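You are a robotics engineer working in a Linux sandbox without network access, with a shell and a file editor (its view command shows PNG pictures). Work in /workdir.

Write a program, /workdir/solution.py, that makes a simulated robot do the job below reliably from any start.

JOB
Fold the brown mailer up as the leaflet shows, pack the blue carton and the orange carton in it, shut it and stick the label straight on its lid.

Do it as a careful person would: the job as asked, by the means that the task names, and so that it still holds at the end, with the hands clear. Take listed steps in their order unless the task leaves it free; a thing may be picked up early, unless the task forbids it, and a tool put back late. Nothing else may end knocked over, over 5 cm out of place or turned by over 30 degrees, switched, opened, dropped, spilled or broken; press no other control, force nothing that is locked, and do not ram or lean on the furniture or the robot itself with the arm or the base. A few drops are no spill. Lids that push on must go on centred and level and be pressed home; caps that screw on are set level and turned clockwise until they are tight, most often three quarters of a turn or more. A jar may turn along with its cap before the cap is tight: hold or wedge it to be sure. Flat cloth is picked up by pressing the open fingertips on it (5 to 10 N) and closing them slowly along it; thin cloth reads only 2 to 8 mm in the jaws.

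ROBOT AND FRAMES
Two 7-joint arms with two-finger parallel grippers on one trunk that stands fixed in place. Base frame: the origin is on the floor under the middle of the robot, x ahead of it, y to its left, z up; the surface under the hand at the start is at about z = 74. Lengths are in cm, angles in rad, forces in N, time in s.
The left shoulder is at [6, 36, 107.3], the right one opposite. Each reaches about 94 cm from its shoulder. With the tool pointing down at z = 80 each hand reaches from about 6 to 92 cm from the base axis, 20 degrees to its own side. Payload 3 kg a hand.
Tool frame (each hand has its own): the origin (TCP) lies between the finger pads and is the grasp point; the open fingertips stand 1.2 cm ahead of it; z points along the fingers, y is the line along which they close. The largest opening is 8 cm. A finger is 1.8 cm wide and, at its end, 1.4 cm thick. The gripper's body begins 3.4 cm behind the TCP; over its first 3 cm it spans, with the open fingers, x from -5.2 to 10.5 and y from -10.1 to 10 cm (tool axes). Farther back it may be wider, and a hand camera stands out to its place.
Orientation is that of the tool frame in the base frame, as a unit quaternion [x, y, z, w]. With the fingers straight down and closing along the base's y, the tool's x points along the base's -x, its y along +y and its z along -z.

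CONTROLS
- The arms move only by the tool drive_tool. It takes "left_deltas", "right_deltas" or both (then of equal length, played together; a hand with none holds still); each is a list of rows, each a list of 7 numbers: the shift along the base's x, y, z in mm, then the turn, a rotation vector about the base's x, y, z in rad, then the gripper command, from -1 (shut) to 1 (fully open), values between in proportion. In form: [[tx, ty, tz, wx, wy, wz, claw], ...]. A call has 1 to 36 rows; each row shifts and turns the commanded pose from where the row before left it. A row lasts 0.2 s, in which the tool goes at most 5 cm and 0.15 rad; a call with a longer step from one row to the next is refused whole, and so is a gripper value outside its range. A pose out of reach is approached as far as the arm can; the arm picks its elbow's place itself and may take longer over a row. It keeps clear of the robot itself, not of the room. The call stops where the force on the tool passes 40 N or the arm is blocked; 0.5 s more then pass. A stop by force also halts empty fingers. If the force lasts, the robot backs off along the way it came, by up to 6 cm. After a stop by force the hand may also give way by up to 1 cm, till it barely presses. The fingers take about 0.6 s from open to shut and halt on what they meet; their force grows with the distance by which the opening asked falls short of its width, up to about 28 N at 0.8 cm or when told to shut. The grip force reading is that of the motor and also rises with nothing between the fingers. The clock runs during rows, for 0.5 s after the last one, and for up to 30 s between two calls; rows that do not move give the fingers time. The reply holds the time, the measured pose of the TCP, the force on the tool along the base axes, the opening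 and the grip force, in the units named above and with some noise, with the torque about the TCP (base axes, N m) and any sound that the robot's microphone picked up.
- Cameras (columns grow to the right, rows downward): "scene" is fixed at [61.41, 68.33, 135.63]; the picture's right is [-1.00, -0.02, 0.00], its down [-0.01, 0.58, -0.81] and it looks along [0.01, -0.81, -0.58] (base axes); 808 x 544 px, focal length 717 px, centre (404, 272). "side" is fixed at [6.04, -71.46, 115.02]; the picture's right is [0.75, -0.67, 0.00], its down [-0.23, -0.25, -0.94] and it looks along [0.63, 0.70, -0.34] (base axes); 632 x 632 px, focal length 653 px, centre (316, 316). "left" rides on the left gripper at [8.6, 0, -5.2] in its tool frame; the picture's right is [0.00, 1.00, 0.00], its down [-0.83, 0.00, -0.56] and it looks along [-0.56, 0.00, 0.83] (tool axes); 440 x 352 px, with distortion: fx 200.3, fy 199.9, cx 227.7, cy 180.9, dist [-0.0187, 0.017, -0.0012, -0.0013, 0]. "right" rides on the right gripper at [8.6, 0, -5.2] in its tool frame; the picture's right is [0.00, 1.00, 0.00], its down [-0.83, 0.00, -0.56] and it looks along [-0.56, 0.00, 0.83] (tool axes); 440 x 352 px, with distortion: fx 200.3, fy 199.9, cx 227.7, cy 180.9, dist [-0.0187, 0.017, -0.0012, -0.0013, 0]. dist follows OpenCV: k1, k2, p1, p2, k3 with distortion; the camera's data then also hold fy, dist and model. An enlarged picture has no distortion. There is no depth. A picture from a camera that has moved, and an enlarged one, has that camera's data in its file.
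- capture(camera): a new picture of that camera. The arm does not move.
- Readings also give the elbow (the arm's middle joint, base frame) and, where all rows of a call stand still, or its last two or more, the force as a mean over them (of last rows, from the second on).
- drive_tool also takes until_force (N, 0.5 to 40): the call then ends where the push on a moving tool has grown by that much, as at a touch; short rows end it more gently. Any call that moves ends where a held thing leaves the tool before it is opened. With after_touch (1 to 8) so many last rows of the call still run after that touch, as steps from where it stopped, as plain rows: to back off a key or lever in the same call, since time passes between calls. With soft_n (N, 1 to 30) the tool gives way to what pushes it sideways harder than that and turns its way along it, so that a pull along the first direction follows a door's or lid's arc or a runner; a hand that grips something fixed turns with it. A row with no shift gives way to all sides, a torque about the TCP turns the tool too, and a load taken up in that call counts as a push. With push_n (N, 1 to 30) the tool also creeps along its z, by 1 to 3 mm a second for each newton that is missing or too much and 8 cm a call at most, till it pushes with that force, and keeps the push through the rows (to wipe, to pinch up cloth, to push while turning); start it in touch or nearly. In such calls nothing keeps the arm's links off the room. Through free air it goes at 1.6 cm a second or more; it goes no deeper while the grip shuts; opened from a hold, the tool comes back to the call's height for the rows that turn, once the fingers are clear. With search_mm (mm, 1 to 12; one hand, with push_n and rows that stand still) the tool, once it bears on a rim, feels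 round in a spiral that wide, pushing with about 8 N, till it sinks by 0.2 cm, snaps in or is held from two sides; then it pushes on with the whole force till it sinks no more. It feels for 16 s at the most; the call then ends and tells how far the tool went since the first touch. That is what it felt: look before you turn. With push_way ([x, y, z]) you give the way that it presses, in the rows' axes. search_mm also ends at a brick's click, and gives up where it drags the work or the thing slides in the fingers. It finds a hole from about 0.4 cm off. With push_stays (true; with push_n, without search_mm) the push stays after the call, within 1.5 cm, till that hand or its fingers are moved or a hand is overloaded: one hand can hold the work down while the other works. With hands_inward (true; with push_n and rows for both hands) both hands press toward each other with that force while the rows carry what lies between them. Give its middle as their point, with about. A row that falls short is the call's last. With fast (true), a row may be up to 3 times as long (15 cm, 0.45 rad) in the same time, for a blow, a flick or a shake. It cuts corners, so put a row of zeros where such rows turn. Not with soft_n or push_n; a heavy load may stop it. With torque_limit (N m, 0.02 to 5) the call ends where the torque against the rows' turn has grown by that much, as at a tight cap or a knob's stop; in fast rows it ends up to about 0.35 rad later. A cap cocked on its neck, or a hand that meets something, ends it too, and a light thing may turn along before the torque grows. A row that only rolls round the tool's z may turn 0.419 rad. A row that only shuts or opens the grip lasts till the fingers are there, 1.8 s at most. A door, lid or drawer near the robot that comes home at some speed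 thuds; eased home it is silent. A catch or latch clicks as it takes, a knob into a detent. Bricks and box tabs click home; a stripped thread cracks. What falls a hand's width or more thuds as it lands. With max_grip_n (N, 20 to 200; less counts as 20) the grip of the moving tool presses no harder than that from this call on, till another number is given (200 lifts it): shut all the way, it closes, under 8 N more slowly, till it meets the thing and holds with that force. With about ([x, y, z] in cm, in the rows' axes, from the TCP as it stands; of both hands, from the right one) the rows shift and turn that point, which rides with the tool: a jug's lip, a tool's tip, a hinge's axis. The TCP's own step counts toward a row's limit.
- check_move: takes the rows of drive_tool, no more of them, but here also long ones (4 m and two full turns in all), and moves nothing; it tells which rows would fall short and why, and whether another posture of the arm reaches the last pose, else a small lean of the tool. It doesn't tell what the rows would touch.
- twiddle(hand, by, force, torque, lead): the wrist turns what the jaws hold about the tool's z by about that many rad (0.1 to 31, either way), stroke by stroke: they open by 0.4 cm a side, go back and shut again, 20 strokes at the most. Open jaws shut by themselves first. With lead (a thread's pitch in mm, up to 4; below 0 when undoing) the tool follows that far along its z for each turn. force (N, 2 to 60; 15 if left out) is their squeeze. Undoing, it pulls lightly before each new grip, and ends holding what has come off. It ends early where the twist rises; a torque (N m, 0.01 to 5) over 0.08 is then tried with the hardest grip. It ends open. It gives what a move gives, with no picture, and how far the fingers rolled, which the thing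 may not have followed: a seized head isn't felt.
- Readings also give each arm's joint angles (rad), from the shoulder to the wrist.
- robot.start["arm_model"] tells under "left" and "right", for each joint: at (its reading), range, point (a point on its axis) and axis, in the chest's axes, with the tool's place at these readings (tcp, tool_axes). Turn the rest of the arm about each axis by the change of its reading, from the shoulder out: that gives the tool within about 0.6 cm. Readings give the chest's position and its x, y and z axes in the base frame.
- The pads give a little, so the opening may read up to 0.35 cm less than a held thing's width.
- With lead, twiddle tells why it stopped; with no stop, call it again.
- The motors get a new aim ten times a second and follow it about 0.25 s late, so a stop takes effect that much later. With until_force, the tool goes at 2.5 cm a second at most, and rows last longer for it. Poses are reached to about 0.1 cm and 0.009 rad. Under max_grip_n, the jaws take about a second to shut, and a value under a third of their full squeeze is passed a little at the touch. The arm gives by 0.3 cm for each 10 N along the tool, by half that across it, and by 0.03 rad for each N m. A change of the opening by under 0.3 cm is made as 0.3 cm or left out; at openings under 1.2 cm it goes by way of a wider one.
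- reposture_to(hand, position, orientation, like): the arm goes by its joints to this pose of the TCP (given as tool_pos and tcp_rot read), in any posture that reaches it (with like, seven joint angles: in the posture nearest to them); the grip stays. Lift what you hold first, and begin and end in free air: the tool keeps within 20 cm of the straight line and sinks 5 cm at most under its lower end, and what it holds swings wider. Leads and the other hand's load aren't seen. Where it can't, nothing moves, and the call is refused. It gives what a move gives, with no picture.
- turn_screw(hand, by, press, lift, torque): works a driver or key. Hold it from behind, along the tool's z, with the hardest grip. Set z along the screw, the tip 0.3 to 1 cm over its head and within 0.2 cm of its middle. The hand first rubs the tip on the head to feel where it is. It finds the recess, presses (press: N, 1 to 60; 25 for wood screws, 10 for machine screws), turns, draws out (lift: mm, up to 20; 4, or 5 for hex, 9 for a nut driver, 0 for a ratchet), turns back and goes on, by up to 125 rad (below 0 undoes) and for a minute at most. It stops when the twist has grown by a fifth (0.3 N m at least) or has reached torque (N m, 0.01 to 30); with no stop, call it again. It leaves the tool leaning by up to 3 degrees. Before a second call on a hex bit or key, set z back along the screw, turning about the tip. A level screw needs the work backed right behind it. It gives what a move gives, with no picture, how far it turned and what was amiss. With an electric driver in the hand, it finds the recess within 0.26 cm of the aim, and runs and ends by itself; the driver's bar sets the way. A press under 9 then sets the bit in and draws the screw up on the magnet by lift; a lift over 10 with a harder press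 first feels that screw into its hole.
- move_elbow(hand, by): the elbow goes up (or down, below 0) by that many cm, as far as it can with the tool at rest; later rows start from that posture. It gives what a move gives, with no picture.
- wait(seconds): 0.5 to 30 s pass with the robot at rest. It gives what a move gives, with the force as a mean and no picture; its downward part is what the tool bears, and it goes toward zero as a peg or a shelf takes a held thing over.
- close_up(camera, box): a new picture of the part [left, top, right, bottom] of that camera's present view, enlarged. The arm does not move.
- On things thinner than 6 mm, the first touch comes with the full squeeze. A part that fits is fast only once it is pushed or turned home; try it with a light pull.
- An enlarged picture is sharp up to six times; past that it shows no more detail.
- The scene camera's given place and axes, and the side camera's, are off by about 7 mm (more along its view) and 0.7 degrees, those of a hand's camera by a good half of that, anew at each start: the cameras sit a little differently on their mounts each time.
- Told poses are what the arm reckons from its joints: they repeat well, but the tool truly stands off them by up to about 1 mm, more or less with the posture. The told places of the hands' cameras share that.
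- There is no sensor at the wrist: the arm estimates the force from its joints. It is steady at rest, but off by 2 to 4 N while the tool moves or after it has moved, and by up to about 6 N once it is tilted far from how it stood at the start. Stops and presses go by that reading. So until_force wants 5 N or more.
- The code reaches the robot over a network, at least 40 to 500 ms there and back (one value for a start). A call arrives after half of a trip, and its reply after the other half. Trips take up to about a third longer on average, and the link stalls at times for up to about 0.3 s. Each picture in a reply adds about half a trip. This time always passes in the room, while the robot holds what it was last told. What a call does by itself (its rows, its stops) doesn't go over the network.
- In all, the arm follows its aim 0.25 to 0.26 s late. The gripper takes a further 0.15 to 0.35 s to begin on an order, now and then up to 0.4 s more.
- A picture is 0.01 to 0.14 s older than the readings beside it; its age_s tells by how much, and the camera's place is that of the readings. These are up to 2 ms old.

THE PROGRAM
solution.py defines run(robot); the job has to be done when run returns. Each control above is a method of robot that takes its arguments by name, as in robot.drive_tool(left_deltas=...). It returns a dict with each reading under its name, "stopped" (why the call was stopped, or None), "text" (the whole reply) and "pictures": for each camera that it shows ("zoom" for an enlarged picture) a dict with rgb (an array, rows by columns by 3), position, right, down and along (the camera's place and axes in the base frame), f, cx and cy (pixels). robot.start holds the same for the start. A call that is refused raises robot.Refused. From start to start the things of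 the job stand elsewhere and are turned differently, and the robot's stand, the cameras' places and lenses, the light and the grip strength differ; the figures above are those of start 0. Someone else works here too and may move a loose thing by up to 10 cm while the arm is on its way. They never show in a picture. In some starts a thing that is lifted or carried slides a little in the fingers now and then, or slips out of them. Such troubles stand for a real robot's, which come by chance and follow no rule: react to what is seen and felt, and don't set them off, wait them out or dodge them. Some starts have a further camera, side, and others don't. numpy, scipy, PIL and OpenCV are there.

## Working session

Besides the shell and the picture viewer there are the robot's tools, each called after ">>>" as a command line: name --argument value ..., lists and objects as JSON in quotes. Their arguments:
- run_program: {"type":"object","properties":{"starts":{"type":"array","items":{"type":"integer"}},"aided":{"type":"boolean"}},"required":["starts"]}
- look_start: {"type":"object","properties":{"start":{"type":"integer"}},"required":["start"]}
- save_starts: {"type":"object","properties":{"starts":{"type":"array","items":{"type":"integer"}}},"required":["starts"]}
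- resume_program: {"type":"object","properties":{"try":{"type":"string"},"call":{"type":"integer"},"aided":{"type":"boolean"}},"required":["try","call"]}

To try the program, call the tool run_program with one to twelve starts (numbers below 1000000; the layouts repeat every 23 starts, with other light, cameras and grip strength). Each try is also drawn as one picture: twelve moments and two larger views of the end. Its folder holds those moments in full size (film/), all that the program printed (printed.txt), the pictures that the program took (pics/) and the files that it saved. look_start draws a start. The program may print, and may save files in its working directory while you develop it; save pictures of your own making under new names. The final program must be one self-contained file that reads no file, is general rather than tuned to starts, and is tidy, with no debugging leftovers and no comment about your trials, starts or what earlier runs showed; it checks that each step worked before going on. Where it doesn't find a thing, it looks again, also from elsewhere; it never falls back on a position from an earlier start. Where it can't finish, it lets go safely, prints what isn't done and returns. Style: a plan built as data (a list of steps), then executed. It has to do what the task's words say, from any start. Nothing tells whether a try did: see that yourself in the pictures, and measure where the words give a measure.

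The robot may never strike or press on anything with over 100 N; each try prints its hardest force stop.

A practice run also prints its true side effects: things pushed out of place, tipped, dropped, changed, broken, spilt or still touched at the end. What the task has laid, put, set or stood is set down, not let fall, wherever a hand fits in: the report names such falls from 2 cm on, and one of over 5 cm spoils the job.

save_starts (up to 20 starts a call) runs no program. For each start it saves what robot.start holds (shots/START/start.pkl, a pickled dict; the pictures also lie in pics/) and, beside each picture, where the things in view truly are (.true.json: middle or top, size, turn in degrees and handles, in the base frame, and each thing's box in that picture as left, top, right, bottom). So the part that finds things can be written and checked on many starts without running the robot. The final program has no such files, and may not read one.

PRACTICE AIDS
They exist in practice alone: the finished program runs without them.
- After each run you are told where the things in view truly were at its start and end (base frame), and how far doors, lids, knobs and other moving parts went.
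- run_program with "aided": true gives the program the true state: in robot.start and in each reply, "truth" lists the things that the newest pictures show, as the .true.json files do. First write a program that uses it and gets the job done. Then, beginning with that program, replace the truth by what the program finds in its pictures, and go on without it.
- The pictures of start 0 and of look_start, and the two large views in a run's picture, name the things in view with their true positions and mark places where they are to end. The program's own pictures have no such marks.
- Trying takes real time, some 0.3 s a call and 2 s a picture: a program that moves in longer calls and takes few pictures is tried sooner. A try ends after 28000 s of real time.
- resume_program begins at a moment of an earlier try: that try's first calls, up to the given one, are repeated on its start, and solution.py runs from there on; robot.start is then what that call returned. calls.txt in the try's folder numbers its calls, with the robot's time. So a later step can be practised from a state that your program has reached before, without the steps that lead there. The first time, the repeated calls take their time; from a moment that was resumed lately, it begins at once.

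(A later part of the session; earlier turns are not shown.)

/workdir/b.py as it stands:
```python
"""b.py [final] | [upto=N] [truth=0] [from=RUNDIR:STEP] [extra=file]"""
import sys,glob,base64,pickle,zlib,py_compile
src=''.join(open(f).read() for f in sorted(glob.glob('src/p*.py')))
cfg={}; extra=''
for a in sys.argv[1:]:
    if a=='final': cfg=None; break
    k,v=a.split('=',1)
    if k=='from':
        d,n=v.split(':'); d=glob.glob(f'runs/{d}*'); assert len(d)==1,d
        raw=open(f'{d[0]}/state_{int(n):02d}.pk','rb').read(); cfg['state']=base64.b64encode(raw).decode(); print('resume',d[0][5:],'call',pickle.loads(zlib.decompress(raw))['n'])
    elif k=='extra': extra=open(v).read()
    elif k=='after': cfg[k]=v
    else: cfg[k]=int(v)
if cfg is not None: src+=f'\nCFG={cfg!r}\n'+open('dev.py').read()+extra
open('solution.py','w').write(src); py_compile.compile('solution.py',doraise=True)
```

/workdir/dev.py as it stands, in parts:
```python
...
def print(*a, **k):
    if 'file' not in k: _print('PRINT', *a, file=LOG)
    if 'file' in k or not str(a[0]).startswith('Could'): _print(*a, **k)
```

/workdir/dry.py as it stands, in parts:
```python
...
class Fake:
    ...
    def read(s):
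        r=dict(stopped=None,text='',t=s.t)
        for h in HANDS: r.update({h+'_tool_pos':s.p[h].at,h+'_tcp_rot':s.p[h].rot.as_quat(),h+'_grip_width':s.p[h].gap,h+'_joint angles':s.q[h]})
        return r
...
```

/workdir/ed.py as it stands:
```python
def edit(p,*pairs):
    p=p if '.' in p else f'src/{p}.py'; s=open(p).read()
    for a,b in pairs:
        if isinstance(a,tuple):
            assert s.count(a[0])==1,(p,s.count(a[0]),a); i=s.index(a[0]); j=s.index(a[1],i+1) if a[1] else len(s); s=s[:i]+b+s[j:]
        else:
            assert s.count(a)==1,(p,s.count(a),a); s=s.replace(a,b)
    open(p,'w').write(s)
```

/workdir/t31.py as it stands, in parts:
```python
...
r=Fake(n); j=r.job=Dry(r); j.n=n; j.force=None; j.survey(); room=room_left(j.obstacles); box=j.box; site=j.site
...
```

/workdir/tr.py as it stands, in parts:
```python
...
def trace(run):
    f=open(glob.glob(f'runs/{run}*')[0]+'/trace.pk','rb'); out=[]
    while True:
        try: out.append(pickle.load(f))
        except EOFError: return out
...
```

>>> run_program --starts '[428,294,292,297,287,217,218,181]' --aided true

```text
start 428: the program ran to its end; ended at 225 s after 118 calls; force stops 0; side effects: none; picture: runs/103_start428/film.png
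truly, at the start (base frame, cm): brown mailer middle [66.9, 2.6, 74.1], turned 152.0 degrees; blue carton middle [72.2, -27.0, 75.1], turned -17.0 degrees; brown mailer inside top [66.7, 2.2, 74.3], turned 152.0 degrees; orange carton middle [56.8, -29.2, 75.1], turned -69.0 degrees; label middle [68.5, 27.0, 81.5], turned -58.0 degrees; brown mailer tuck flap middle [55.8, -18.1, 74.1], turned to -0.0 degrees (shut 90.0, open 0.0); brown mailer lid middle [59.4, -11.5, 74.1], turned to -0.0 degrees (shut 90.0, open 0.0); brown mailer right front ear middle [61.0, 14.7, 74.1], turned to -0.0 degrees (shut 90.0, open 0.0); label feeder middle [72.3, 29.5, 77.7], turned -58.0 degrees; brown mailer left lid wing middle [67.8, -16.1, 74.1], turned to 0.0 degrees (shut 90.0, open 0.0); brown mailer right lid wing middle [50.8, -7.1, 74.1], turned to 0.0 degrees (shut 90.0, open 0.0); brown mailer right outer wall middle [56.7, 8.0, 74.1], turned to -0.0 degrees (shut 90.0, open 0.0); brown mailer front wall middle [70.6, 9.7, 74.1], turned to 0.0 degrees (shut 90.0, open 0.0); brown mailer right wall top middle [54.1, 9.4, 74.1], turned to 0.0 degrees (shut 90.0, open 0.0); brown mailer right inner wall middle [51.5, 10.8, 74.1], turned to 0.0 degrees (shut 90.0, open 0.0); brown mailer back wall middle [63.1, -4.5, 74.1], turned to -0.0 degrees (shut 90.0, open 0.0)
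truly, at the end (base frame, cm): brown mailer middle [55.4, -7.9, 74.2], turned -92.0 degrees; blue carton middle [80.6, -28.2, 75.1], turned -1.0 degrees; brown mailer inside top [55.8, -7.9, 74.3], turned -92.0 degrees; orange carton middle [56.8, -42.0, 75.1], turned -90.0 degrees; label middle [68.5, 27.0, 81.5], turned -58.0 degrees; brown mailer left inner wall middle [56.2, 9.5, 74.2], turned to 0.7 degrees (shut 90.0, open 0.0); brown mailer right inner wall middle [54.7, -25.3, 74.2], turned to -0.3 degrees (shut 90.0, open 0.0); brown mailer left wall top middle [56.0, 6.6, 74.2], turned to -0.1 degrees (shut 90.0, open 0.0); label feeder middle [72.3, 29.5, 77.7], turned -58.0 degrees; brown mailer right wall top middle [54.8, -22.4, 74.2], turned to -0.2 degrees (shut 90.0, open 0.0); brown mailer right back ear middle [62.9, -19.1, 74.2], turned to 0.0 degrees (shut 90.0, open 0.0); brown mailer left back ear middle [63.8, 2.6, 74.2], turned to 0.1 degrees (shut 90.0, open 0.0); brown mailer left outer wall middle [55.9, 3.6, 74.2], turned to -0.0 degrees (shut 90.0, open 0.0); brown mailer right outer wall middle [55.0, -19.4, 74.2], turned to 0.2 degrees (shut 90.0, open 0.0); brown mailer right lid wing middle [71.1, -18.2, 74.2], turned to 0.4 degrees (shut 90.0, open 0.0); brown mailer left lid wing middle [71.9, 1.0, 74.2], turned to 0.1 degrees (shut 90.0, open 0.0)
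truly, parts that move: brown mailer tuck flap turns from 90 (shut) to 0 (open) degrees: -0 at the start, -0 to -0 on the way, 0 at the end; brown mailer lid turns from 90 (shut) to 0 (open) degrees: -0 at the start, -0 to 0.1 on the way, 0 at the end; brown mailer right front ear turns from 90 (shut) to 0 (open) degrees: -0 at the start, -0 to -0 on the way, 0 at the end; brown mailer left lid wing turns from 90 (shut) to 0 (open) degrees: 0 at the start, 0 to 0.1 on the way, 0.1 at the end; brown mailer right lid wing turns from 90 (shut) to 0 (open) degrees: 0 at the start, 0 to 0.4 on the way, 0.4 at the end; brown mailer right outer wall turns from 90 (shut) to 0 (open) degrees: -0 at the start, -0.9 to 0.4 on the way, 0.2 at the end; brown mailer front wall turns from 90 (shut) to 0 (open) degrees: 0 at the start, -0.3 to 0.1 on the way, -0.1 at the end; brown mailer right wall top turns from 90 (shut) to 0 (open) degrees: 0 at the start, -1.6 to 0 on the way, -0.2 at the end
END

start 294: the program ran to its end; ended at 148 s after 90 calls; force stops 0; side effects: none; picture: runs/103_start294/film.png
truly, at the start (base frame, cm): brown mailer middle [67.5, 5.0, 74.1], turned 158.0 degrees; blue carton middle [67.7, -26.9, 75.1], turned -151.0 degrees; brown mailer inside top [67.4, 4.6, 74.3], turned 158.0 degrees; orange carton middle [82.9, -19.1, 75.1], turned -167.0 degrees; label middle [87.8, 42.0, 81.5], turned -114.0 degrees; brown mailer tuck flap middle [58.7, -16.8, 74.1], turned to -0.0 degrees (shut 90.0, open 0.0); brown mailer right lid wing middle [52.6, -6.3, 74.1], turned to 0.0 degrees (shut 90.0, open 0.0); brown mailer lid middle [61.5, -9.8, 74.1], turned to -0.0 degrees (shut 90.0, open 0.0); brown mailer right back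 ear middle [54.5, 1.7, 74.1], turned to 0.0 degrees (shut 90.0, open 0.0); brown mailer back wall middle [64.5, -2.5, 74.1], turned to -0.0 degrees (shut 90.0, open 0.0); brown mailer left lid wing middle [70.4, -13.5, 74.1], turned to 0.0 degrees (shut 90.0, open 0.0); brown mailer right inner wall middle [51.4, 11.5, 74.1], turned to -0.0 degrees (shut 90.0, open 0.0); brown mailer left back ear middle [74.6, -6.4, 74.1], turned to 0.0 degrees (shut 90.0, open 0.0); brown mailer right outer wall middle [56.9, 9.3, 74.1], turned to -0.0 degrees (shut 90.0, open 0.0); brown mailer right front ear middle [60.5, 16.4, 74.1], turned to -0.0 degrees (shut 90.0, open 0.0); brown mailer right wall top middle [54.1, 10.4, 74.1], turned to -0.0 degrees (shut 90.0, open 0.0)
truly, at the end (base frame, cm): brown mailer middle [60.5, 8.0, 74.2], turned -92.0 degrees; blue carton middle [67.7, -26.9, 75.1], turned -151.0 degrees; brown mailer inside top [60.9, 8.0, 74.3], turned -92.0 degrees; orange carton middle [80.0, -23.9, 75.1], turned -90.0 degrees; label middle [87.8, 42.0, 81.5], turned -114.0 degrees; brown mailer left inner wall middle [61.2, 25.4, 74.2], turned to -0.0 degrees (shut 90.0, open 0.0); brown mailer right inner wall middle [59.8, -9.4, 74.2], turned to -0.3 degrees (shut 90.0, open 0.0); brown mailer left wall top middle [61.1, 22.5, 74.2], turned to 0.2 degrees (shut 90.0, open 0.0); brown mailer right wall top middle [59.9, -6.5, 74.2], turned to -0.3 degrees (shut 90.0, open 0.0); brown mailer left outer wall middle [61.0, 19.5, 74.2], turned to -0.0 degrees (shut 90.0, open 0.0); brown mailer right outer wall middle [60.0, -3.5, 74.2], turned to 0.3 degrees (shut 90.0, open 0.0); brown mailer right back ear middle [68.0, -3.2, 74.2], turned to 0.7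 degrees (shut 90.0, open 0.0); brown mailer left back ear middle [68.9, 18.5, 74.2], turned to 0.1 degrees (shut 90.0, open 0.0); brown mailer left front ear middle [53.1, 19.2, 74.2], turned to 0.3 degrees (shut 90.0, open 0.0); brown mailer right front ear middle [52.2, -2.5, 74.2], turned to 0.0 degrees (shut 90.0, open 0.0); brown mailer right lid wing middle [76.2, -2.3, 74.2], turned to 0.2 degrees (shut 90.0, open 0.0)
truly, parts that move: brown mailer tuck flap turns from 90 (shut) to 0 (open) degrees: -0 at the start, -0 to -0 on the way, 0 at the end; brown mailer right lid wing turns from 90 (shut) to 0 (open) degrees: 0 at the start, 0 to 0.2 on the way, 0.2 at the end; brown mailer lid turns from 90 (shut) to 0 (open) degrees: -0 at the start, -0 to -0 on the way, 0 at the end; brown mailer right back ear turns from 90 (shut) to 0 (open) degrees: 0 at the start, -0.3 to 0.7 on the way, 0.7 at the end; brown mailer back wall turns from 90 (shut) to 0 (open) degrees: -0 at the start, -0.3 to -0 on the way, -0.1 at the end; brown mailer left lid wing turns from 90 (shut) to 0 (open) degrees: 0 at the start, 0 to 0.1 on the way, 0 at the end; brown mailer right inner wall turns from 90 (shut) to 0 (open) degrees: -0 at the start, -0.4 to -0 on the way, -0.3 at the end; brown mailer left back ear turns from 90 (shut) to 0 (open) degrees: 0 at the start, 0 to 0.1 on the way, 0.1 at the end
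END

start 292: the program ran to its end; ended at 176 s after 98 calls; force stops 0; side effects: none; picture: runs/103_start292/film.png
truly, at the start (base frame, cm): brown mailer middle [60.3, -10.8, 74.1], turned 34.0 degrees; blue carton middle [71.2, -26.8, 75.1], turned -76.0 degrees; brown mailer inside top [60.1, -10.5, 74.3], turned 34.0 degrees; orange carton middle [52.9, -33.4, 75.1], turned -158.0 degrees; label middle [50.4, 23.8, 81.5], turned -70.0 degrees; brown mailer left front ear middle [55.8, -23.5, 74.1], turned to -0.0 degrees (shut 90.0, open 0.0); label feeder middle [54.7, 25.4, 77.7], turned -70.0 degrees; brown mailer right lid wing middle [59.3, 7.8, 74.1], turned to 0.0 degrees (shut 90.0, open 0.0); brown mailer left inner wall middle [45.9, -20.6, 74.1], turned to 0.0 degrees (shut 90.0, open 0.0); brown mailer left wall top middle [48.3, -19.0, 74.1], turned to 0.0 degrees (shut 90.0, open 0.0); brown mailer left outer wall middle [50.8, -17.3, 74.1], turned to -0.0 degrees (shut 90.0, open 0.0); brown mailer lid middle [51.4, 2.4, 74.1], turned to -0.0 degrees (shut 90.0, open 0.0); brown mailer tuck flap middle [47.2, 8.6, 74.1], turned to -0.0 degrees (shut 90.0, open 0.0); brown mailer right back ear middle [64.8, 1.8, 74.1], turned to 0.0 degrees (shut 90.0, open 0.0); brown mailer front wall middle [64.8, -17.5, 74.1], turned to 0.0 degrees (shut 90.0, open 0.0); brown mailer back wall middle [55.8, -4.2, 74.1], turned to -0.0 degrees (shut 90.0, open 0.0)
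truly, at the end (base frame, cm): brown mailer middle [45.7, -14.5, 74.2], turned -89.0 degrees; blue carton middle [70.5, -40.4, 75.1], turned 0.0 degrees; brown mailer inside top [46.1, -14.5, 74.3], turned -89.0 degrees; orange carton middle [48.3, -41.0, 75.1], turned -90.0 degrees; label middle [50.4, 23.8, 81.5], turned -70.0 degrees; label feeder middle [54.7, 25.4, 77.7], turned -70.0 degrees; brown mailer right lid wing middle [61.9, -23.8, 74.2], turned to 0.1 degrees (shut 90.0, open 0.0); brown mailer left lid wing middle [61.6, -4.6, 74.2], turned to 0.1 degrees (shut 90.0, open 0.0); brown mailer right back ear middle [53.8, -25.2, 74.2], turned to 0.1 degrees (shut 90.0, open 0.0); brown mailer left back ear middle [53.4, -3.5, 74.2], turned to 0.1 degrees (shut 90.0, open 0.0); brown mailer right inner wall middle [46.0, -31.9, 74.2], turned to 0.1 degrees (shut 90.0, open 0.0); brown mailer left inner wall middle [45.4, 2.9, 74.2], turned to 0.0 degrees (shut 90.0, open 0.0); brown mailer right wall top middle [45.9, -29.0, 74.2], turned to 0.0 degrees (shut 90.0, open 0.0); brown mailer left wall top middle [45.4, 0.0, 74.2], turned to -0.0 degrees (shut 90.0, open 0.0); brown mailer right outer wall middle [45.9, -26.0, 74.2], turned to -0.0 degrees (shut 90.0, open 0.0); brake ring middle [75.5, -55.7, 74.5], turned -90.0 degrees
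truly, parts that move: brown mailer left front ear turns from 90 (shut) to 0 (open) degrees: -0 at the start, -0 to -0 on the way, 0 at the end; brown mailer right lid wing turns from 90 (shut) to 0 (open) degrees: 0 at the start, 0 to 0.1 on the way, 0.1 at the end; brown mailer left inner wall turns from 90 (shut) to 0 (open) degrees: 0 at the start, -0.9 to 0 on the way, 0 at the end; brown mailer left wall top turns from 90 (shut) to 0 (open) degrees: 0 at the start, -0.7 to 0 on the way, -0 at the end; brown mailer left outer wall turns from 90 (shut) to 0 (open) degrees: -0 at the start, -0 to 0.5 on the way, 0 at the end; brown mailer lid turns from 90 (shut) to 0 (open) degrees: -0 at the start, -0 to -0 on the way, 0 at the end; brown mailer tuck flap turns from 90 (shut) to 0 (open) degrees: -0 at the start, -0.1 to -0 on the way, -0.1 at the end; brown mailer right back ear turns from 90 (shut) to 0 (open) degrees: 0 at the start, 0 to 0.1 on the way, 0.1 at the end
END

start 297: the program ran to its end; ended at 64 s after 31 calls; force stops 0; side effects: none; picture: runs/103_start297/film.png
truly, at the start (base frame, cm): brown mailer middle [63.8, -27.7, 74.1], turned -18.0 degrees; blue carton middle [66.2, -44.7, 75.1], turned 90.0 degrees; brown mailer inside top [63.9, -27.3, 74.3], turned -18.0 degrees; orange carton middle [78.2, -45.1, 75.1], turned -164.0 degrees; label middle [71.6, 23.8, 81.5], turned -76.0 degrees; brown mailer tuck flap middle [71.1, -5.4, 74.1], turned to -0.0 degrees (shut 90.0, open 0.0); brown mailer left lid wing middle [59.6, -9.4, 74.1], turned to 0.0 degrees (shut 90.0, open 0.0); brown mailer lid middle [68.7, -12.5, 74.1], turned to -0.0 degrees (shut 90.0, open 0.0); brown mailer left front ear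 middle [51.0, -31.8, 74.1], turned to -0.0 degrees (shut 90.0, open 0.0); brown mailer front wall middle [61.3, -35.3, 74.1], turned to 0.0 degrees (shut 90.0, open 0.0); brown mailer right lid wing middle [77.9, -15.4, 74.1], turned to 0.0 degrees (shut 90.0, open 0.0); brown mailer left back ear middle [55.9, -16.8, 74.1], turned to 0.0 degrees (shut 90.0, open 0.0); brown mailer back wall middle [66.3, -20.0, 74.1], turned to -0.0 degrees (shut 90.0, open 0.0); label feeder middle [76.1, 24.8, 77.7], turned -76.0 degrees; brown mailer left outer wall middle [52.9, -24.1, 74.1], turned to -0.0 degrees (shut 90.0, open 0.0); brown mailer left wall top middle [50.0, -23.2, 74.1], turned to -0.0 degrees (shut 90.0, open 0.0)
truly, at the end (base frame, cm): brown mailer middle [55.7, -7.6, 74.2], turned -90.0 degrees; blue carton middle [66.2, -44.7, 75.1], turned 90.0 degrees; brown mailer inside top [56.1, -7.6, 74.3], turned -90.0 degrees; orange carton middle [83.1, -42.7, 75.1], turned -163.0 degrees; label middle [71.6, 23.8, 81.5], turned -76.0 degrees; brown mailer left inner wall middle [55.8, 9.8, 74.2], turned to -0.0 degrees (shut 90.0, open 0.0); brown mailer right inner wall middle [55.7, -25.0, 74.2], turned to 0.0 degrees (shut 90.0, open 0.0); label feeder middle [76.1, 24.8, 77.7], turned -76.0 degrees; brown mailer left wall top middle [55.8, 6.9, 74.2], turned to -0.0 degrees (shut 90.0, open 0.0); brown mailer right wall top middle [55.7, -22.1, 74.2], turned to 0.1 degrees (shut 90.0, open 0.0); brown mailer left back ear middle [63.7, 3.2, 74.2], turned to -0.0 degrees (shut 90.0, open 0.0); brown mailer right back ear middle [63.7, -18.4, 74.2], turned to 0.1 degrees (shut 90.0, open 0.0); brown mailer left outer wall middle [55.8, 3.9, 74.2],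 turned to 0.2 degrees (shut 90.0, open 0.0); brown mailer right outer wall middle [55.7, -19.1, 74.2], turned to 0.0 degrees (shut 90.0, open 0.0); brown mailer left lid wing middle [71.8, 2.0, 74.2], turned to 0.2 degrees (shut 90.0, open 0.0); brown mailer right lid wing middle [71.8, -17.2, 74.2], turned to 0.0 degrees (shut 90.0, open 0.0)
truly, parts that move: brown mailer tuck flap turns from 90 (shut) to 0 (open) degrees: -0 at the start, -0 to -0 on the way, -0 at the end; brown mailer left lid wing turns from 90 (shut) to 0 (open) degrees: 0 at the start, 0 to 0.2 on the way, 0.2 at the end; brown mailer lid turns from 90 (shut) to 0 (open) degrees: -0 at the start, -0 to -0 on the way, -0 at the end; brown mailer left front ear turns from 90 (shut) to 0 (open) degrees: -0 at the start, -0 to -0 on the way, -0 at the end; brown mailer front wall turns from 90 (shut) to 0 (open) degrees: 0 at the start, 0 to 0.1 on the way, 0.1 at the end; brown mailer right lid wing turns from 90 (shut) to 0 (open) degrees: 0 at the start, 0 to 0 on the way, 0 at the end; brown mailer left back ear turns from 90 (shut) to 0 (open) degrees: 0 at the start, 0 to 0.2 on the way, -0 at the end; brown mailer back wall turns from 90 (shut) to 0 (open) degrees: -0 at the start, -0.4 to -0 on the way, -0.4 at the end
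END

start 287: the program ran to its end; ended at 145 s after 69 calls; force stops 0; side effects: none; picture: runs/103_start287/film.png
truly, at the start (base frame, cm): brown mailer middle [60.6, 5.9, 74.1], turned 175.0 degrees; blue carton middle [70.0, -29.7, 75.1], turned 98.0 degrees; brown mailer inside top [60.6, 5.5, 74.3], turned 175.0 degrees; orange carton middle [69.1, -42.1, 75.1], turned -95.0 degrees; label middle [71.6, 24.4, 81.5], turned -100.0 degrees; brown mailer right front ear middle [50.6, 14.9, 74.1], turned to -0.0 degrees (shut 90.0, open 0.0); brown mailer front wall middle [61.4, 13.9, 74.1], turned to 0.0 degrees (shut 90.0, open 0.0); brown mailer tuck flap middle [58.4, -17.4, 74.1], turned to -0.0 degrees (shut 90.0, open 0.0); label feeder middle [76.1, 23.6, 77.7], turned -100.0 degrees; brown mailer right outer wall middle [49.2, 7.0, 74.1], turned to -0.0 degrees (shut 90.0, open 0.0); brown mailer right wall top middle [46.2, 7.3, 74.1], turned to -0.0 degrees (shut 90.0, open 0.0); brown mailer left front ear middle [72.2, 12.8, 74.1], turned to -0.0 degrees (shut 90.0, open 0.0); brown mailer lid middle [59.1, -9.9, 74.1], turned to -0.0 degrees (shut 90.0, open 0.0); brown mailer right inner wall middle [43.3, 7.6, 74.1], turned to -0.0 degrees (shut 90.0, open 0.0); brown mailer right lid wing middle [49.5, -9.1, 74.1], turned to 0.0 degrees (shut 90.0, open 0.0); brown mailer left lid wing middle [68.7, -10.9, 74.1], turned to 0.0 degrees (shut 90.0, open 0.0)
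truly, at the end (base frame, cm): brown mailer middle [50.5, -8.0, 74.2], turned -92.0 degrees; blue carton middle [78.4, -36.7, 75.1], turned -180.0 degrees; brown mailer inside top [50.9, -8.0, 74.3], turned -92.0 degrees; orange carton middle [69.1, -42.1, 75.1], turned -95.0 degrees; label middle [71.6, 24.4, 81.5], turned -100.0 degrees; label feeder middle [76.1, 23.6, 77.7], turned -100.0 degrees; brown mailer left inner wall middle [51.2, 9.5, 74.2], turned to 0.0 degrees (shut 90.0, open 0.0); brown mailer right back ear middle [58.0, -19.1, 74.2], turned to 0.0 degrees (shut 90.0, open 0.0); brown mailer left back ear middle [58.8, 2.6, 74.2], turned to 0.1 degrees (shut 90.0, open 0.0); brown mailer right lid wing middle [66.2, -18.2, 74.2], turned to 0.1 degrees (shut 90.0, open 0.0); brown mailer right inner wall middle [49.8, -25.4, 74.2], turned to -0.5 degrees (shut 90.0, open 0.0); brown mailer left wall top middle [51.1, 6.5, 74.2], turned to 0.1 degrees (shut 90.0, open 0.0); brown mailer left lid wing middle [66.9, 1.0, 74.2], turned to 0.0 degrees (shut 90.0, open 0.0); brown mailer right wall top middle [49.9, -22.4, 74.2], turned to -0.4 degrees (shut 90.0, open 0.0); brown mailer left outer wall middle [51.0, 3.5, 74.2], turned to -0.1 degrees (shut 90.0, open 0.0); brown mailer right outer wall middle [50.1, -19.4, 74.2], turned to 0.4 degrees (shut 90.0, open 0.0)
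truly, parts that move: brown mailer right front ear turns from 90 (shut) to 0 (open) degrees: -0 at the start, -0 to -0 on the way, 0 at the end; brown mailer front wall turns from 90 (shut) to 0 (open) degrees: 0 at the start, -0.4 to 0.2 on the way, -0.4 at the end; brown mailer tuck flap turns from 90 (shut) to 0 (open) degrees: -0 at the start, -0 to 0.2 on the way, 0.2 at the end; brown mailer right outer wall turns from 90 (shut) to 0 (open) degrees: -0 at the start, -1.2 to 0.5 on the way, 0.4 at the end; brown mailer right wall top turns from 90 (shut) to 0 (open) degrees: -0 at the start, -0.9 to -0 on the way, -0.4 at the end; brown mailer left front ear turns from 90 (shut) to 0 (open) degrees: -0 at the start, -0 to 0.1 on the way, 0 at the end; brown mailer lid turns from 90 (shut) to 0 (open) degrees: -0 at the start, -0 to 0.1 on the way, 0.1 at the end; brown mailer right inner wall turns from 90 (shut) to 0 (open) degrees: -0 at the start, -0.8 to -0 on the way, -0.5 at the end
END

start 217: the program ran to its end; ended at 213 s after 90 calls; force stops 0; side effects: none; picture: runs/103_start217/film.png
truly, at the start (base frame, cm): brown mailer middle [65.1, 1.3, 74.1], turned 53.0 degrees; blue carton middle [61.7, -25.5, 75.1], turned 168.0 degrees; brown mailer inside top [64.8, 1.5, 74.3], turned 53.0 degrees; orange carton middle [75.8, -23.2, 75.1], turned -102.0 degrees; label middle [85.3, 29.4, 81.5], turned -62.0 degrees; brown mailer left inner wall middle [54.7, -12.7, 74.1], turned to 0.0 degrees (shut 90.0, open 0.0); brown mailer left wall top middle [56.5, -10.3, 74.1], turned to 0.0 degrees (shut 90.0, open 0.0); brown mailer right lid wing middle [58.0, 18.6, 74.1], turned to 0.0 degrees (shut 90.0, open 0.0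); brown mailer left front ear middle [65.0, -12.1, 74.1], turned to -0.0 degrees (shut 90.0, open 0.0); brown mailer lid middle [52.3, 10.8, 74.1], turned to -0.0 degrees (shut 90.0, open 0.0); brown mailer tuck flap middle [46.3, 15.3, 74.1], turned to -0.0 degrees (shut 90.0, open 0.0); brown mailer left outer wall middle [58.3, -7.9, 74.1], turned to -0.0 degrees (shut 90.0, open 0.0); brown mailer right back ear middle [65.3, 14.7, 74.1], turned to 0.0 degrees (shut 90.0, open 0.0); brown mailer back wall middle [58.7, 6.1, 74.1], turned to -0.0 degrees (shut 90.0, open 0.0); brown mailer left back ear middle [52.3, -2.7, 74.1], turned to 0.0 degrees (shut 90.0, open 0.0); brown mailer left lid wing middle [46.5, 3.2, 74.1], turned to 0.0 degrees (shut 90.0, open 0.0)
truly, at the end (base frame, cm): brown mailer middle [55.4, 10.0, 74.2], turned -92.0 degrees; blue carton middle [61.7, -25.5, 75.1], turned 168.0 degrees; brown mailer inside top [55.8, 10.0, 74.3], turned -92.0 degrees; orange carton middle [75.8, -23.2, 75.1], turned -102.0 degrees; label middle [85.3, 29.4, 81.5], turned -62.0 degrees; brown mailer left inner wall middle [56.0, 27.4, 74.2], turned to 0.1 degrees (shut 90.0, open 0.0); brown mailer right inner wall middle [54.9, -7.4, 74.2], turned to 0.0 degrees (shut 90.0, open 0.0); brown mailer left wall top middle [55.9, 24.5, 74.2], turned to 0.1 degrees (shut 90.0, open 0.0); brown mailer right wall top middle [55.0, -4.5, 74.2], turned to 0.3 degrees (shut 90.0, open 0.0); brown mailer right back ear middle [63.0, -1.1, 74.2], turned to 0.3 degrees (shut 90.0, open 0.0); brown mailer left back ear middle [63.7, 20.6, 74.2], turned to 0.5 degrees (shut 90.0, open 0.0); brown mailer left outer wall middle [55.8, 21.5, 74.2], turned to -0.0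 degrees (shut 90.0, open 0.0); brown mailer right outer wall middle [55.1, -1.5, 74.2], turned to 0.0 degrees (shut 90.0, open 0.0); brown mailer right lid wing middle [71.2, -0.1, 74.2], turned to 0.1 degrees (shut 90.0, open 0.0); brown mailer left lid wing middle [71.8, 19.1, 74.2], turned to 0.1 degrees (shut 90.0, open 0.0); brown mailer left front ear middle [47.9, 21.1, 74.2], turned to 0.1 degrees (shut 90.0, open 0.0)
truly, parts that move: brown mailer left inner wall turns from 90 (shut) to 0 (open) degrees: 0 at the start, -0.1 to 0.1 on the way, 0.1 at the end; brown mailer left wall top turns from 90 (shut) to 0 (open) degrees: 0 at the start, -0.5 to 0.1 on the way, 0.1 at the end; brown mailer right lid wing turns from 90 (shut) to 0 (open) degrees: 0 at the start, 0 to 0.1 on the way, 0.1 at the end; brown mailer left front ear turns from 90 (shut) to 0 (open) degrees: -0 at the start, -0 to 0.1 on the way, 0.1 at the end; brown mailer lid turns from 90 (shut) to 0 (open) degrees: -0 at the start, -0 to 0.2 on the way, 0.1 at the end; brown mailer tuck flap turns from 90 (shut) to 0 (open) degrees: -0 at the start, -0.6 to -0 on the way, -0 at the end; brown mailer left outer wall turns from 90 (shut) to 0 (open) degrees: -0 at the start, -1.4 to 0.3 on the way, -0 at the end; brown mailer right back ear turns from 90 (shut) to 0 (open) degrees: 0 at the start, 0 to 0.9 on the way, 0.3 at the end
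END

start 218: the program ran to its end; ended at 108 s after 57 calls; force stops 0; side effects: none; picture: runs/103_start218/film.png
truly, at the start (base frame, cm): brown mailer middle [60.6, 6.0, 74.1], turned 175.0 degrees; blue carton middle [70.0, -29.7, 75.1], turned 98.0 degrees; brown mailer inside top [60.6, 5.6, 74.3], turned 175.0 degrees; orange carton middle [69.2, -42.1, 75.1], turned -95.0 degrees; label middle [71.6, 24.4, 81.5], turned -99.0 degrees; brown mailer front wall middle [61.4, 14.0, 74.1], turned to 0.0 degrees (shut 90.0, open 0.0); brown mailer tuck flap middle [58.4, -17.4, 74.1], turned to -0.0 degrees (shut 90.0, open 0.0); brown mailer right front ear middle [50.6, 14.9, 74.1], turned to -0.0 degrees (shut 90.0, open 0.0); brown mailer right outer wall middle [49.2, 7.1, 74.1], turned to -0.0 degrees (shut 90.0, open 0.0); label feeder middle [76.0, 23.7, 77.7], turned -99.0 degrees; brown mailer left front ear middle [72.2, 12.8, 74.1], turned to -0.0 degrees (shut 90.0, open 0.0); brown mailer lid middle [59.1, -9.9, 74.1], turned to -0.0 degrees (shut 90.0, open 0.0); brown mailer right wall top middle [46.2, 7.3, 74.1], turned to -0.0 degrees (shut 90.0, open 0.0); brown mailer right lid wing middle [49.5, -9.1, 74.1], turned to 0.0 degrees (shut 90.0, open 0.0); brown mailer right inner wall middle [43.3, 7.6, 74.1], turned to -0.0 degrees (shut 90.0, open 0.0); brown mailer left outer wall middle [72.1, 4.9, 74.1], turned to -0.0 degrees (shut 90.0, open 0.0)
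truly, at the end (base frame, cm): brown mailer middle [50.1, -8.0, 74.2], turned -92.0 degrees; blue carton middle [76.5, -33.5, 75.1], turned 90.0 degrees; brown mailer inside top [50.5, -8.0, 74.3], turned -92.0 degrees; orange carton middle [69.2, -42.1, 75.1], turned -95.0 degrees; label middle [71.6, 24.4, 81.5], turned -99.0 degrees; label feeder middle [76.0, 23.7, 77.7], turned -99.0 degrees; brown mailer right back ear middle [57.6, -19.1, 74.2], turned to 0.1 degrees (shut 90.0, open 0.0); brown mailer left inner wall middle [50.7, 9.4, 74.2], turned to 0.0 degrees (shut 90.0, open 0.0); brown mailer right lid wing middle [65.8, -18.2, 74.2], turned to 0.0 degrees (shut 90.0, open 0.0); brown mailer left back ear middle [58.4, 2.6, 74.2], turned to 0.2 degrees (shut 90.0, open 0.0); brown mailer right inner wall middle [49.5, -25.4, 74.2], turned to -0.5 degrees (shut 90.0, open 0.0); brown mailer left lid wing middle [66.5, 1.1, 74.2], turned to 0.0 degrees (shut 90.0, open 0.0); brown mailer left wall top middle [50.6, 6.5, 74.2], turned to 0.0 degrees (shut 90.0, open 0.0); brown mailer right wall top middle [49.6, -22.4, 74.2], turned to -0.4 degrees (shut 90.0, open 0.0); brown mailer left outer wall middle [50.5, 3.5, 74.2], turned to 0.0 degrees (shut 90.0, open 0.0); brown mailer right outer wall middle [49.7, -19.4, 74.2], turned to 0.4 degrees (shut 90.0, open 0.0)
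truly, parts that move: brown mailer front wall turns from 90 (shut) to 0 (open) degrees: 0 at the start, -0.1 to 0.2 on the way, -0.1 at the end; brown mailer tuck flap turns from 90 (shut) to 0 (open) degrees: -0 at the start, -0 to 0.1 on the way, 0.1 at the end; brown mailer right front ear turns from 90 (shut) to 0 (open) degrees: -0 at the start, -0 to -0 on the way, 0 at the end; brown mailer right outer wall turns from 90 (shut) to 0 (open) degrees: -0 at the start, -1.1 to 0.5 on the way, 0.4 at the end; brown mailer left front ear turns from 90 (shut) to 0 (open) degrees: -0 at the start, -0 to 0.3 on the way, 0.3 at the end; brown mailer lid turns from 90 (shut) to 0 (open) degrees: -0 at the start, -0 to 0.1 on the way, 0.1 at the end; brown mailer right wall top turns from 90 (shut) to 0 (open) degrees: -0 at the start, -1.1 to -0 on the way, -0.4 at the end; brown mailer right lid wing turns from 90 (shut) to 0 (open) degrees: 0 at the start, 0 to 0 on the way, 0 at the end
END

start 181: the program ran to its end; ended at 150 s after 84 calls; force stops 0; side effects: none; picture: runs/103_start181/film.png
truly, at the start (base frame, cm): brown mailer middle [65.1, 11.4, 74.1], turned -172.0 degrees; blue carton middle [64.4, -39.8, 75.1], turned 129.0 degrees; brown mailer inside top [65.1, 11.0, 74.3], turned -172.0 degrees; orange carton middle [69.5, -29.4, 75.1], turned 2.0 degrees; label middle [60.0, 31.5, 81.5], turned -106.0 degrees; brown mailer right front ear middle [53.2, 17.7, 74.1], turned to -0.0 degrees (shut 90.0, open 0.0); brown mailer right inner wall middle [47.8, 8.9, 74.1], turned to 0.0 degrees (shut 90.0, open 0.0); label feeder middle [64.4, 30.3, 77.7], turned -106.0 degrees; brown mailer right wall top middle [50.7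, 9.4, 74.1], turned to 0.0 degrees (shut 90.0, open 0.0); brown mailer right outer wall middle [53.7, 9.8, 74.1], turned to -0.0 degrees (shut 90.0, open 0.0); brown mailer front wall middle [63.9, 19.3, 74.1], turned to 0.0 degrees (shut 90.0, open 0.0); brown mailer right back ear middle [55.4, 2.0, 74.1], turned to 0.0 degrees (shut 90.0, open 0.0); brown mailer right lid wing middle [57.8, -5.9, 74.1], turned to 0.0 degrees (shut 90.0, open 0.0); brown mailer tuck flap middle [68.4, -11.8, 74.1], turned to -0.0 degrees (shut 90.0, open 0.0); brown mailer back wall middle [66.2, 3.4, 74.1], turned to -0.0 degrees (shut 90.0, open 0.0); brown mailer left front ear middle [74.7, 20.8, 74.1], turned to -0.0 degrees (shut 90.0, open 0.0)
truly, at the end (base frame, cm): brown mailer middle [50.3, -8.0, 74.2], turned -93.0 degrees; blue carton middle [65.0, -40.9, 75.1], turned 180.0 degrees; brown mailer inside top [50.7, -8.0, 74.3], turned -93.0 degrees; orange carton middle [74.3, -40.0, 75.1], turned 90.0 degrees; label middle [60.0, 31.5, 81.5], turned -106.0 degrees; label feeder middle [64.4, 30.3, 77.7], turned -106.0 degrees; brown mailer left inner wall middle [51.1, 9.4, 74.2], turned to 0.2 degrees (shut 90.0, open 0.0); brown mailer right back ear middle [57.7, -19.2, 74.2], turned to 0.2 degrees (shut 90.0, open 0.0); brown mailer right lid wing middle [65.9, -18.4, 74.2], turned to 0.3 degrees (shut 90.0, open 0.0); brown mailer left back ear middle [58.7, 2.5, 74.2], turned to 0.1 degrees (shut 90.0, open 0.0); brown mailer right inner wall middle [49.5, -25.4, 74.2], turned to -0.1 degrees (shut 90.0, open 0.0); brown mailer left wall top middle [51.0, 6.5, 74.2], turned to 0.0 degrees (shut 90.0, open 0.0); brown mailer left lid wing middle [66.8, 0.9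, 74.2], turned to 0.0 degrees (shut 90.0, open 0.0); brown mailer right wall top middle [49.6, -22.5, 74.2], turned to -0.4 degrees (shut 90.0, open 0.0); brown mailer left outer wall middle [50.8, 3.5, 74.2], turned to 0.0 degrees (shut 90.0, open 0.0); brown mailer right outer wall middle [49.7, -19.5, 74.2], turned to 0.3 degrees (shut 90.0, open 0.0)
truly, parts that move: brown mailer right front ear turns from 90 (shut) to 0 (open) degrees: -0 at the start, -0 to -0 on the way, 0 at the end; brown mailer right inner wall turns from 90 (shut) to 0 (open) degrees: 0 at the start, -0.2 to 0.1 on the way, -0.1 at the end; brown mailer right wall top turns from 90 (shut) to 0 (open) degrees: 0 at the start, -0.7 to 0 on the way, -0.4 at the end; brown mailer right outer wall turns from 90 (shut) to 0 (open) degrees: -0 at the start, -0.9 to 0.4 on the way, 0.3 at the end; brown mailer front wall turns from 90 (shut) to 0 (open) degrees: 0 at the start, -0.1 to 0.1 on the way, -0.1 at the end; brown mailer right back ear turns from 90 (shut) to 0 (open) degrees: 0 at the start, 0 to 0.2 on the way, 0.2 at the end; brown mailer right lid wing turns from 90 (shut) to 0 (open) degrees: 0 at the start, 0 to 0.3 on the way, 0.3 at the end; brown mailer tuck flap turns from 90 (shut) to 0 (open) degrees: -0 at the start, -0 to 0.1 on the way, 0.1 at the end
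END
```

```bash
cd /workdir; for d in runs/103_*; do echo $d slides $(grep -c "slide" $d/log.txt) looks $(awk '/^== 3/{f=1} f&&/^LOOK/' $d/log.txt | wc -l); grep "PRINT Could" $d/log.txt | cut -c1-220; done; python3 - <<'E'
import glob,pickle,numpy as np,re
def load(f):
    out=[]
    with open(f,'rb') as h:
        while True:
            try: out.append(pickle.load(h))
            except Exception: return out
for f in sorted(glob.glob('runs/103*/trace.pk')):
    tr=load(f); d=f[:-9]
    for i,c in enumerate(tr):
        kw=c['kw']; r=c['r']
        if kw.get('until_force')==20 and r['stopped']:
            edge=float(re.search(r"site \{'x': (?:np.float64\()?([\d.]+)",open(d+'/log.txt').read())[1])-6.7
            print(d[5:],c['n'],'edge %.1f'%edge,r['stopped'][:60],r['left_tool_pos'],r['right_tool_pos'],r['left_ft_force'],r['right_ft_force'])
E
```

```text
runs/103_start181 slides 24 looks 3
runs/103_start217 slides 35 looks 4
PRINT Could not slide the mailer to the table's edge this time: stopped in row 23 (right hand): the force on the tool changed by as much as was asked; the commanded pose now lies on the row's line, as far along as the to
runs/103_start218 slides 17 looks 2
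runs/103_start287 slides 24 looks 3
runs/103_start292 slides 32 looks 4
runs/103_start294 slides 26 looks 3
PRINT Could not slide the mailer to the table's edge this time: stopped in row 21 (left hand): the force on the tool changed by as much as was asked; the commanded pose now lies on the row's line, as far along as the too
runs/103_start297 slides 11 looks 1
runs/103_start428 slides 42 looks 5
PRINT Could not slide the mailer to the table's edge this time: stopped in row 5 (left hand): the force on the tool changed by as much as was asked; the commanded pose now lies on the row's line, as far along as the tool
PRINT Could not slide the mailer to the table's edge this time: stopped in row 6 (left hand): the force on the tool changed by as much as was asked; the commanded pose now lies on the row's line, as far along as the tool
103_start217 56 edge 49.2 stopped in row 23 (right hand): the force on the tool change [61.92, 25.19, 75.44] [48.44, -5.14, 75.33] [2.0, 1.7, 2.8] [-5.8, 0.7, 1.1]
103_start294 54 edge 54.2 stopped in row 21 (left hand): the force on the tool changed [53.43, 23.17, 75.42] [66.79, -7.14, 75.39] [-3.0, -2.4, 3.5] [-0.5, -0.3, 0.0]
103_start428 82 edge 49.2 stopped in row 5 (left hand): the force on the tool changed  [48.68, 8.34, 75.48] [56.89, -23.85, 75.42] [-0.8, -1.0, 3.6] [0.5, 1.0, -1.8]
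103_start428 98 edge 49.2 stopped in row 6 (left hand): the force on the tool changed  [48.99, 8.57, 75.32] [58.03, -23.41, 75.41] [-4.1, 0.6, 3.0] [-0.8, 0.2, -0.5]
```

```bash
cd /workdir && python3 - <<'E'
from ed import edit
edit('p8',('''2.5, until_force=20)''','''2.5, until_force=28)'''))
E
python3 b.py final; cp solution.py sol_104_final.py; diff sol_100_final.py solution.py
```

```text
1426c1426
<                         for hand, way in poses(route, 0.2).items()}, 8)
---
>                         for hand, way in poses(route, 0.2).items()}, 2.5, until_force=28)
1662c1662
<         self.move("left", [thumb.level(12)])
---
>         self.move("left", [thumb.level(20)])
1664a1665
>         self.move("left", [thumb.level(10)])
```

>>> run_program --starts '[412,413,414,415,416,417,418,419,420,421,422,423]'

```text
start 412: the program ran to its end; ended at 617 s after 233 calls; force stops 3, the hardest at 47 N; side effects: none; picture: runs/104_start412/film.png
truly, at the start (base frame, cm): brown mailer middle [63.8, -27.7, 74.1], turned -18.0 degrees; blue carton middle [66.2, -44.7, 75.1], turned 90.0 degrees; brown mailer inside top [63.9, -27.3, 74.3], turned -18.0 degrees; orange carton middle [78.2, -45.1, 75.1], turned -164.0 degrees; label middle [71.6, 23.8, 81.5], turned -76.0 degrees; brown mailer left lid wing middle [59.6, -9.4, 74.1], turned to 0.0 degrees (shut 90.0, open 0.0); brown mailer left front ear middle [51.0, -31.8, 74.1], turned to -0.0 degrees (shut 90.0, open 0.0); brown mailer left back ear middle [55.9, -16.8, 74.1], turned to 0.0 degrees (shut 90.0, open 0.0); brown mailer front wall middle [61.3, -35.3, 74.1], turned to 0.0 degrees (shut 90.0, open 0.0); brown mailer tuck flap middle [71.1, -5.4, 74.1], turned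 to -0.0 degrees (shut 90.0, open 0.0); brown mailer lid middle [68.7, -12.5, 74.1], turned to -0.0 degrees (shut 90.0, open 0.0); brown mailer left wall top middle [50.0, -23.2, 74.1], turned to -0.0 degrees (shut 90.0, open 0.0); brown mailer left outer wall middle [52.9, -24.1, 74.1], turned to -0.0 degrees (shut 90.0, open 0.0); brown mailer left inner wall middle [47.2, -22.2, 74.1], turned to -0.0 degrees (shut 90.0, open 0.0); label feeder middle [76.1, 24.8, 77.7], turned -76.0 degrees; brown mailer back wall middle [66.3, -20.0, 74.1], turned to -0.0 degrees (shut 90.0, open 0.0)
truly, at the end (base frame, cm): brown mailer middle [57.4, -7.1, 74.1], turned -85.0 degrees; blue carton middle [66.2, -44.7, 75.1], turned 90.0 degrees; brown mailer inside top [57.8, -7.1, 74.3], turned -85.0 degrees; orange carton middle [78.2, -45.1, 75.1], turned -164.0 degrees; label middle [71.6, 23.8, 81.5], turned -76.0 degrees; brown mailer left lid wing middle [63.2, 3.0, 84.7], turned to 1.2 degrees (shut 90.0, open 0.0); brown mailer right lid wing middle [64.9, -16.2, 84.7], turned to -1.7 degrees (shut 90.0, open 0.0); brown mailer right inner wall middle [58.3, -17.8, 81.3], turned to 3.9 degrees (shut 90.0, open 0.0); brown mailer right wall top middle [58.4, -19.1, 78.6], turned to 59.7 degrees (shut 90.0, open 0.0); label feeder middle [76.1, 24.8, 77.7], turned -76.0 degrees; brown mailer right outer wall middle [58.3, -17.6, 76.2], turned to 51.7 degrees (shut 90.0, open 0.0); brown mailer left wall top middle [56.7, 1.4, 79.5], turned to 89.9 degrees (shut 90.0, open 0.0); brown mailer right back ear middle [61.2, -15.3, 76.7], turned to 90.7 degrees (shut 90.0, open 0.0); brown mailer left back ear middle [59.8, 1.6, 76.7], turned to 89.4 degrees (shut 90.0,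 open 0.0); brown mailer tuck flap middle [65.5, -6.5, 92.0], turned to -0.0 degrees (shut 90.0, open 0.0); brown mailer right front ear middle [55.0, -15.7, 76.7], turned to 92.6 degrees (shut 90.0, open 0.0)
truly, parts that move: brown mailer left lid wing turns from 90 (shut) to 0 (open) degrees: 0 at the start, 0 to 7.3 on the way, 1.2 at the end; brown mailer left front ear turns from 90 (shut) to 0 (open) degrees: -0 at the start, -31.5 to 147.8 on the way, 89.4 at the end; brown mailer left back ear turns from 90 (shut) to 0 (open) degrees: 0 at the start, -40.6 to 148.8 on the way, 89.4 at the end; brown mailer front wall turns from 90 (shut) to 0 (open) degrees: 0 at the start, 0 to 147.9 on the way, 88.3 at the end; brown mailer tuck flap turns from 90 (shut) to 0 (open) degrees: -0 at the start, -0 to -0 on the way, -0 at the end; brown mailer lid turns from 90 (shut) to 0 (open) degrees: -0 at the start, -22.1 to 9.5 on the way, -9.6 at the end; brown mailer left wall top turns from 90 (shut) to 0 (open) degrees: -0 at the start, -0.5 to 98.7 on the way, 89.9 at the end; brown mailer left outer wall turns from 90 (shut) to 0 (open) degrees: -0 at the start, -0.3 to 90.5 on the way, 89.4 at the end
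Could not slide the mailer to the table's edge this time: stopped in row 36 (right hand): the force on the tool passed its limit at 40 N (the readings are from after the stop); the commanded pose is now the measured one.
Could not fold and lock the right side this time: a pose is out of reach.
Could not fold and lock the right side this time: stopped in row 11 (right hand): the force on the tool passed its limit at 47 N (the readings are from after the stop); the commanded pose is now the measured one.
Could not fold and lock the right side this time: stopped in row 11 (right hand): the force on the tool passed its limit at 44 N (the readings are from after the stop); the commanded pose is now the measured one.
Stopped: every try has failed. Not done: fold and lock the right side; pack the blue carton; pack the orange carton; fold the left wing; fold the right wing; draw the mailer to the middle; kink the tuck flap; fold the tuck flap; shut the lid; press the lid home; lay the label on the lid; press the label on.

start 413: the program ran to its end; ended at 807 s after 360 calls; force stops 0; side effects: none; picture: runs/104_start413/film.png
truly, at the start (base frame, cm): brown mailer middle [67.6, -6.8, 74.1], turned 44.0 degrees; blue carton middle [75.2, -34.5, 75.1], turned -40.0 degrees; brown mailer inside top [67.3, -6.5, 74.3], turned 44.0 degrees; orange carton middle [55.2, -30.7, 75.1], turned 101.0 degrees; label middle [77.2, 30.5, 81.5], turned -93.0 degrees; brown mailer right lid wing middle [63.3, 11.5, 74.1], turned to 0.0 degrees (shut 90.0, open 0.0); brown mailer right back ear middle [69.9, 6.5, 74.1], turned to 0.0 degrees (shut 90.0, open 0.0); brown mailer left front ear middle [65.4, -20.0, 74.1], turned to -0.0 degrees (shut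 90.0, open 0.0); brown mailer left inner wall middle [55.1, -18.9, 74.1], turned to 0.0 degrees (shut 90.0, open 0.0); brown mailer lid middle [56.5, 4.7, 74.1], turned to -0.0 degrees (shut 90.0, open 0.0); brown mailer right wall top middle [78.0, 3.3, 74.1], turned to 0.0 degrees (shut 90.0, open 0.0); brown mailer right outer wall middle [75.9, 1.3, 74.1], turned to -0.0 degrees (shut 90.0, open 0.0); brown mailer back wall middle [62.0, -1.0, 74.1], turned to -0.0 degrees (shut 90.0, open 0.0); brown mailer left wall top middle [57.2, -16.9, 74.1], turned to 0.0 degrees (shut 90.0, open 0.0); brown mailer right inner wall middle [80.1, 5.4, 74.1], turned to 0.0 degrees (shut 90.0, open 0.0); brown mailer left outer wall middle [59.4, -14.8, 74.1], turned to -0.0 degrees (shut 90.0, open 0.0)
truly, at the end (base frame, cm): brown mailer middle [57.2, 8.0, 74.1], turned -91.0 degrees; blue carton middle [57.5, 12.2, 75.4], turned -90.0 degrees; brown mailer inside top [57.6, 8.0, 74.3], turned -91.0 degrees; orange carton middle [57.5, 5.4, 75.4], turned 90.0 degrees; label middle [57.4, 4.8, 79.4], turned -91.0 degrees; brown mailer left wall top middle [57.2, 16.5, 79.5], turned to 89.6 degrees (shut 90.0, open 0.0); brown mailer right wall top middle [57.1, -0.5, 79.5], turned to 89.2 degrees (shut 90.0, open 0.0); brown mailer left back ear middle [60.2, 16.5, 76.6], turned to 89.5 degrees (shut 90.0, open 0.0); brown mailer right back ear middle [60.1, -0.5, 76.6], turned to 89.5 degrees (shut 90.0, open 0.0); brown mailer left outer wall middle [57.2, 16.9, 76.8], turned to 89.5 degrees (shut 90.0, open 0.0); brown mailer right outer wall middle [57.1, -0.9, 76.8], turned to 89.5 degrees (shut 90.0, open 0.0); brown mailer left lid wing middle [57.3, 15.7,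 77.3], turned to 88.8 degrees (shut 90.0, open 0.0); brown mailer left inner wall middle [57.2, 16.1, 76.9], turned to 89.6 degrees (shut 90.0, open 0.0); brown mailer right lid wing middle [57.1, 0.3, 77.3], turned to 88.8 degrees (shut 90.0, open 0.0); brown mailer right inner wall middle [57.1, -0.1, 76.9], turned to 90.0 degrees (shut 90.0, open 0.0); brown mailer left front ear middle [54.2, 16.5, 76.7], turned to 89.5 degrees (shut 90.0, open 0.0)
truly, parts that move: brown mailer right lid wing turns from 90 (shut) to 0 (open) degrees: 0 at the start, -10.3 to 150.6 on the way, 88.8 at the end; brown mailer right back ear turns from 90 (shut) to 0 (open) degrees: 0 at the start, -45.2 to 150.1 on the way, 89.5 at the end; brown mailer left front ear turns from 90 (shut) to 0 (open) degrees: -0 at the start, -28 to 149.4 on the way, 89.5 at the end; brown mailer left inner wall turns from 90 (shut) to 0 (open) degrees: 0 at the start, -0.9 to 99.2 on the way, 89.6 at the end; brown mailer lid turns from 90 (shut) to 0 (open) degrees: -0 at the start, -20.8 to 91.5 on the way, 91.5 at the end; brown mailer right wall top turns from 90 (shut) to 0 (open) degrees: 0 at the start, -0.4 to 99.4 on the way, 89.2 at the end; brown mailer right outer wall turns from 90 (shut) to 0 (open) degrees: -0 at the start, -0.1 to 90.5 on the way, 89.5 at the end; brown mailer back wall turns from 90 (shut) to 0 (open) degrees: -0 at the start, -0.3 to 152.6 on the way, 90.9 at the end
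The mailer is folded, packed, shut and labelled.

start 414: the program ran to its end; ended at 820 s after 384 calls; force stops 0; side effects: none; picture: runs/104_start414/film.png
truly, at the start (base frame, cm): brown mailer middle [59.4, -3.4, 74.1], turned -157.0 degrees; blue carton middle [61.6, -42.1, 75.1], turned 76.0 degrees; brown mailer inside top [59.6, -3.8, 74.3], turned -157.0 degrees; orange carton middle [51.9, -35.4, 75.1], turned 75.0 degrees; label middle [69.2, 24.1, 81.5], turned -77.0 degrees; brown mailer right lid wing middle [56.7, -21.9, 74.1], turned to 0.0 degrees (shut 90.0, open 0.0); brown mailer right back ear middle [52.5, -14.9, 74.1], turned to 0.0 degrees (shut 90.0, open 0.0); brown mailer right inner wall middle [43.3, -10.1, 74.1], turned to -0.0 degrees (shut 90.0, open 0.0); brown mailer right wall top middle [46.0, -9.0, 74.1], turned to -0.0 degrees (shut 90.0, open 0.0); brown mailer lid middle [65.6, -18.1, 74.1], turned to -0.0 degrees (shut 90.0, open 0.0); label feeder middle [73.6, 25.2, 77.7], turned -77.0 degrees; brown mailer right outer wall middle [48.8, -7.8, 74.1], turned to -0.0 degrees (shut 90.0, open 0.0); brown mailer tuck flap middle [68.5, -25.0, 74.1], turned to -0.0 degrees (shut 90.0, open 0.0); brown mailer back wall middle [62.5, -10.8, 74.1], turned to -0.0 degrees (shut 90.0, open 0.0); brown mailer left front ear middle [66.3, 8.1, 74.1], turned to -0.0 degrees (shut 90.0, open 0.0); brown mailer front wall middle [56.3, 4.0, 74.1], turned to 0.0 degrees (shut 90.0, open 0.0)
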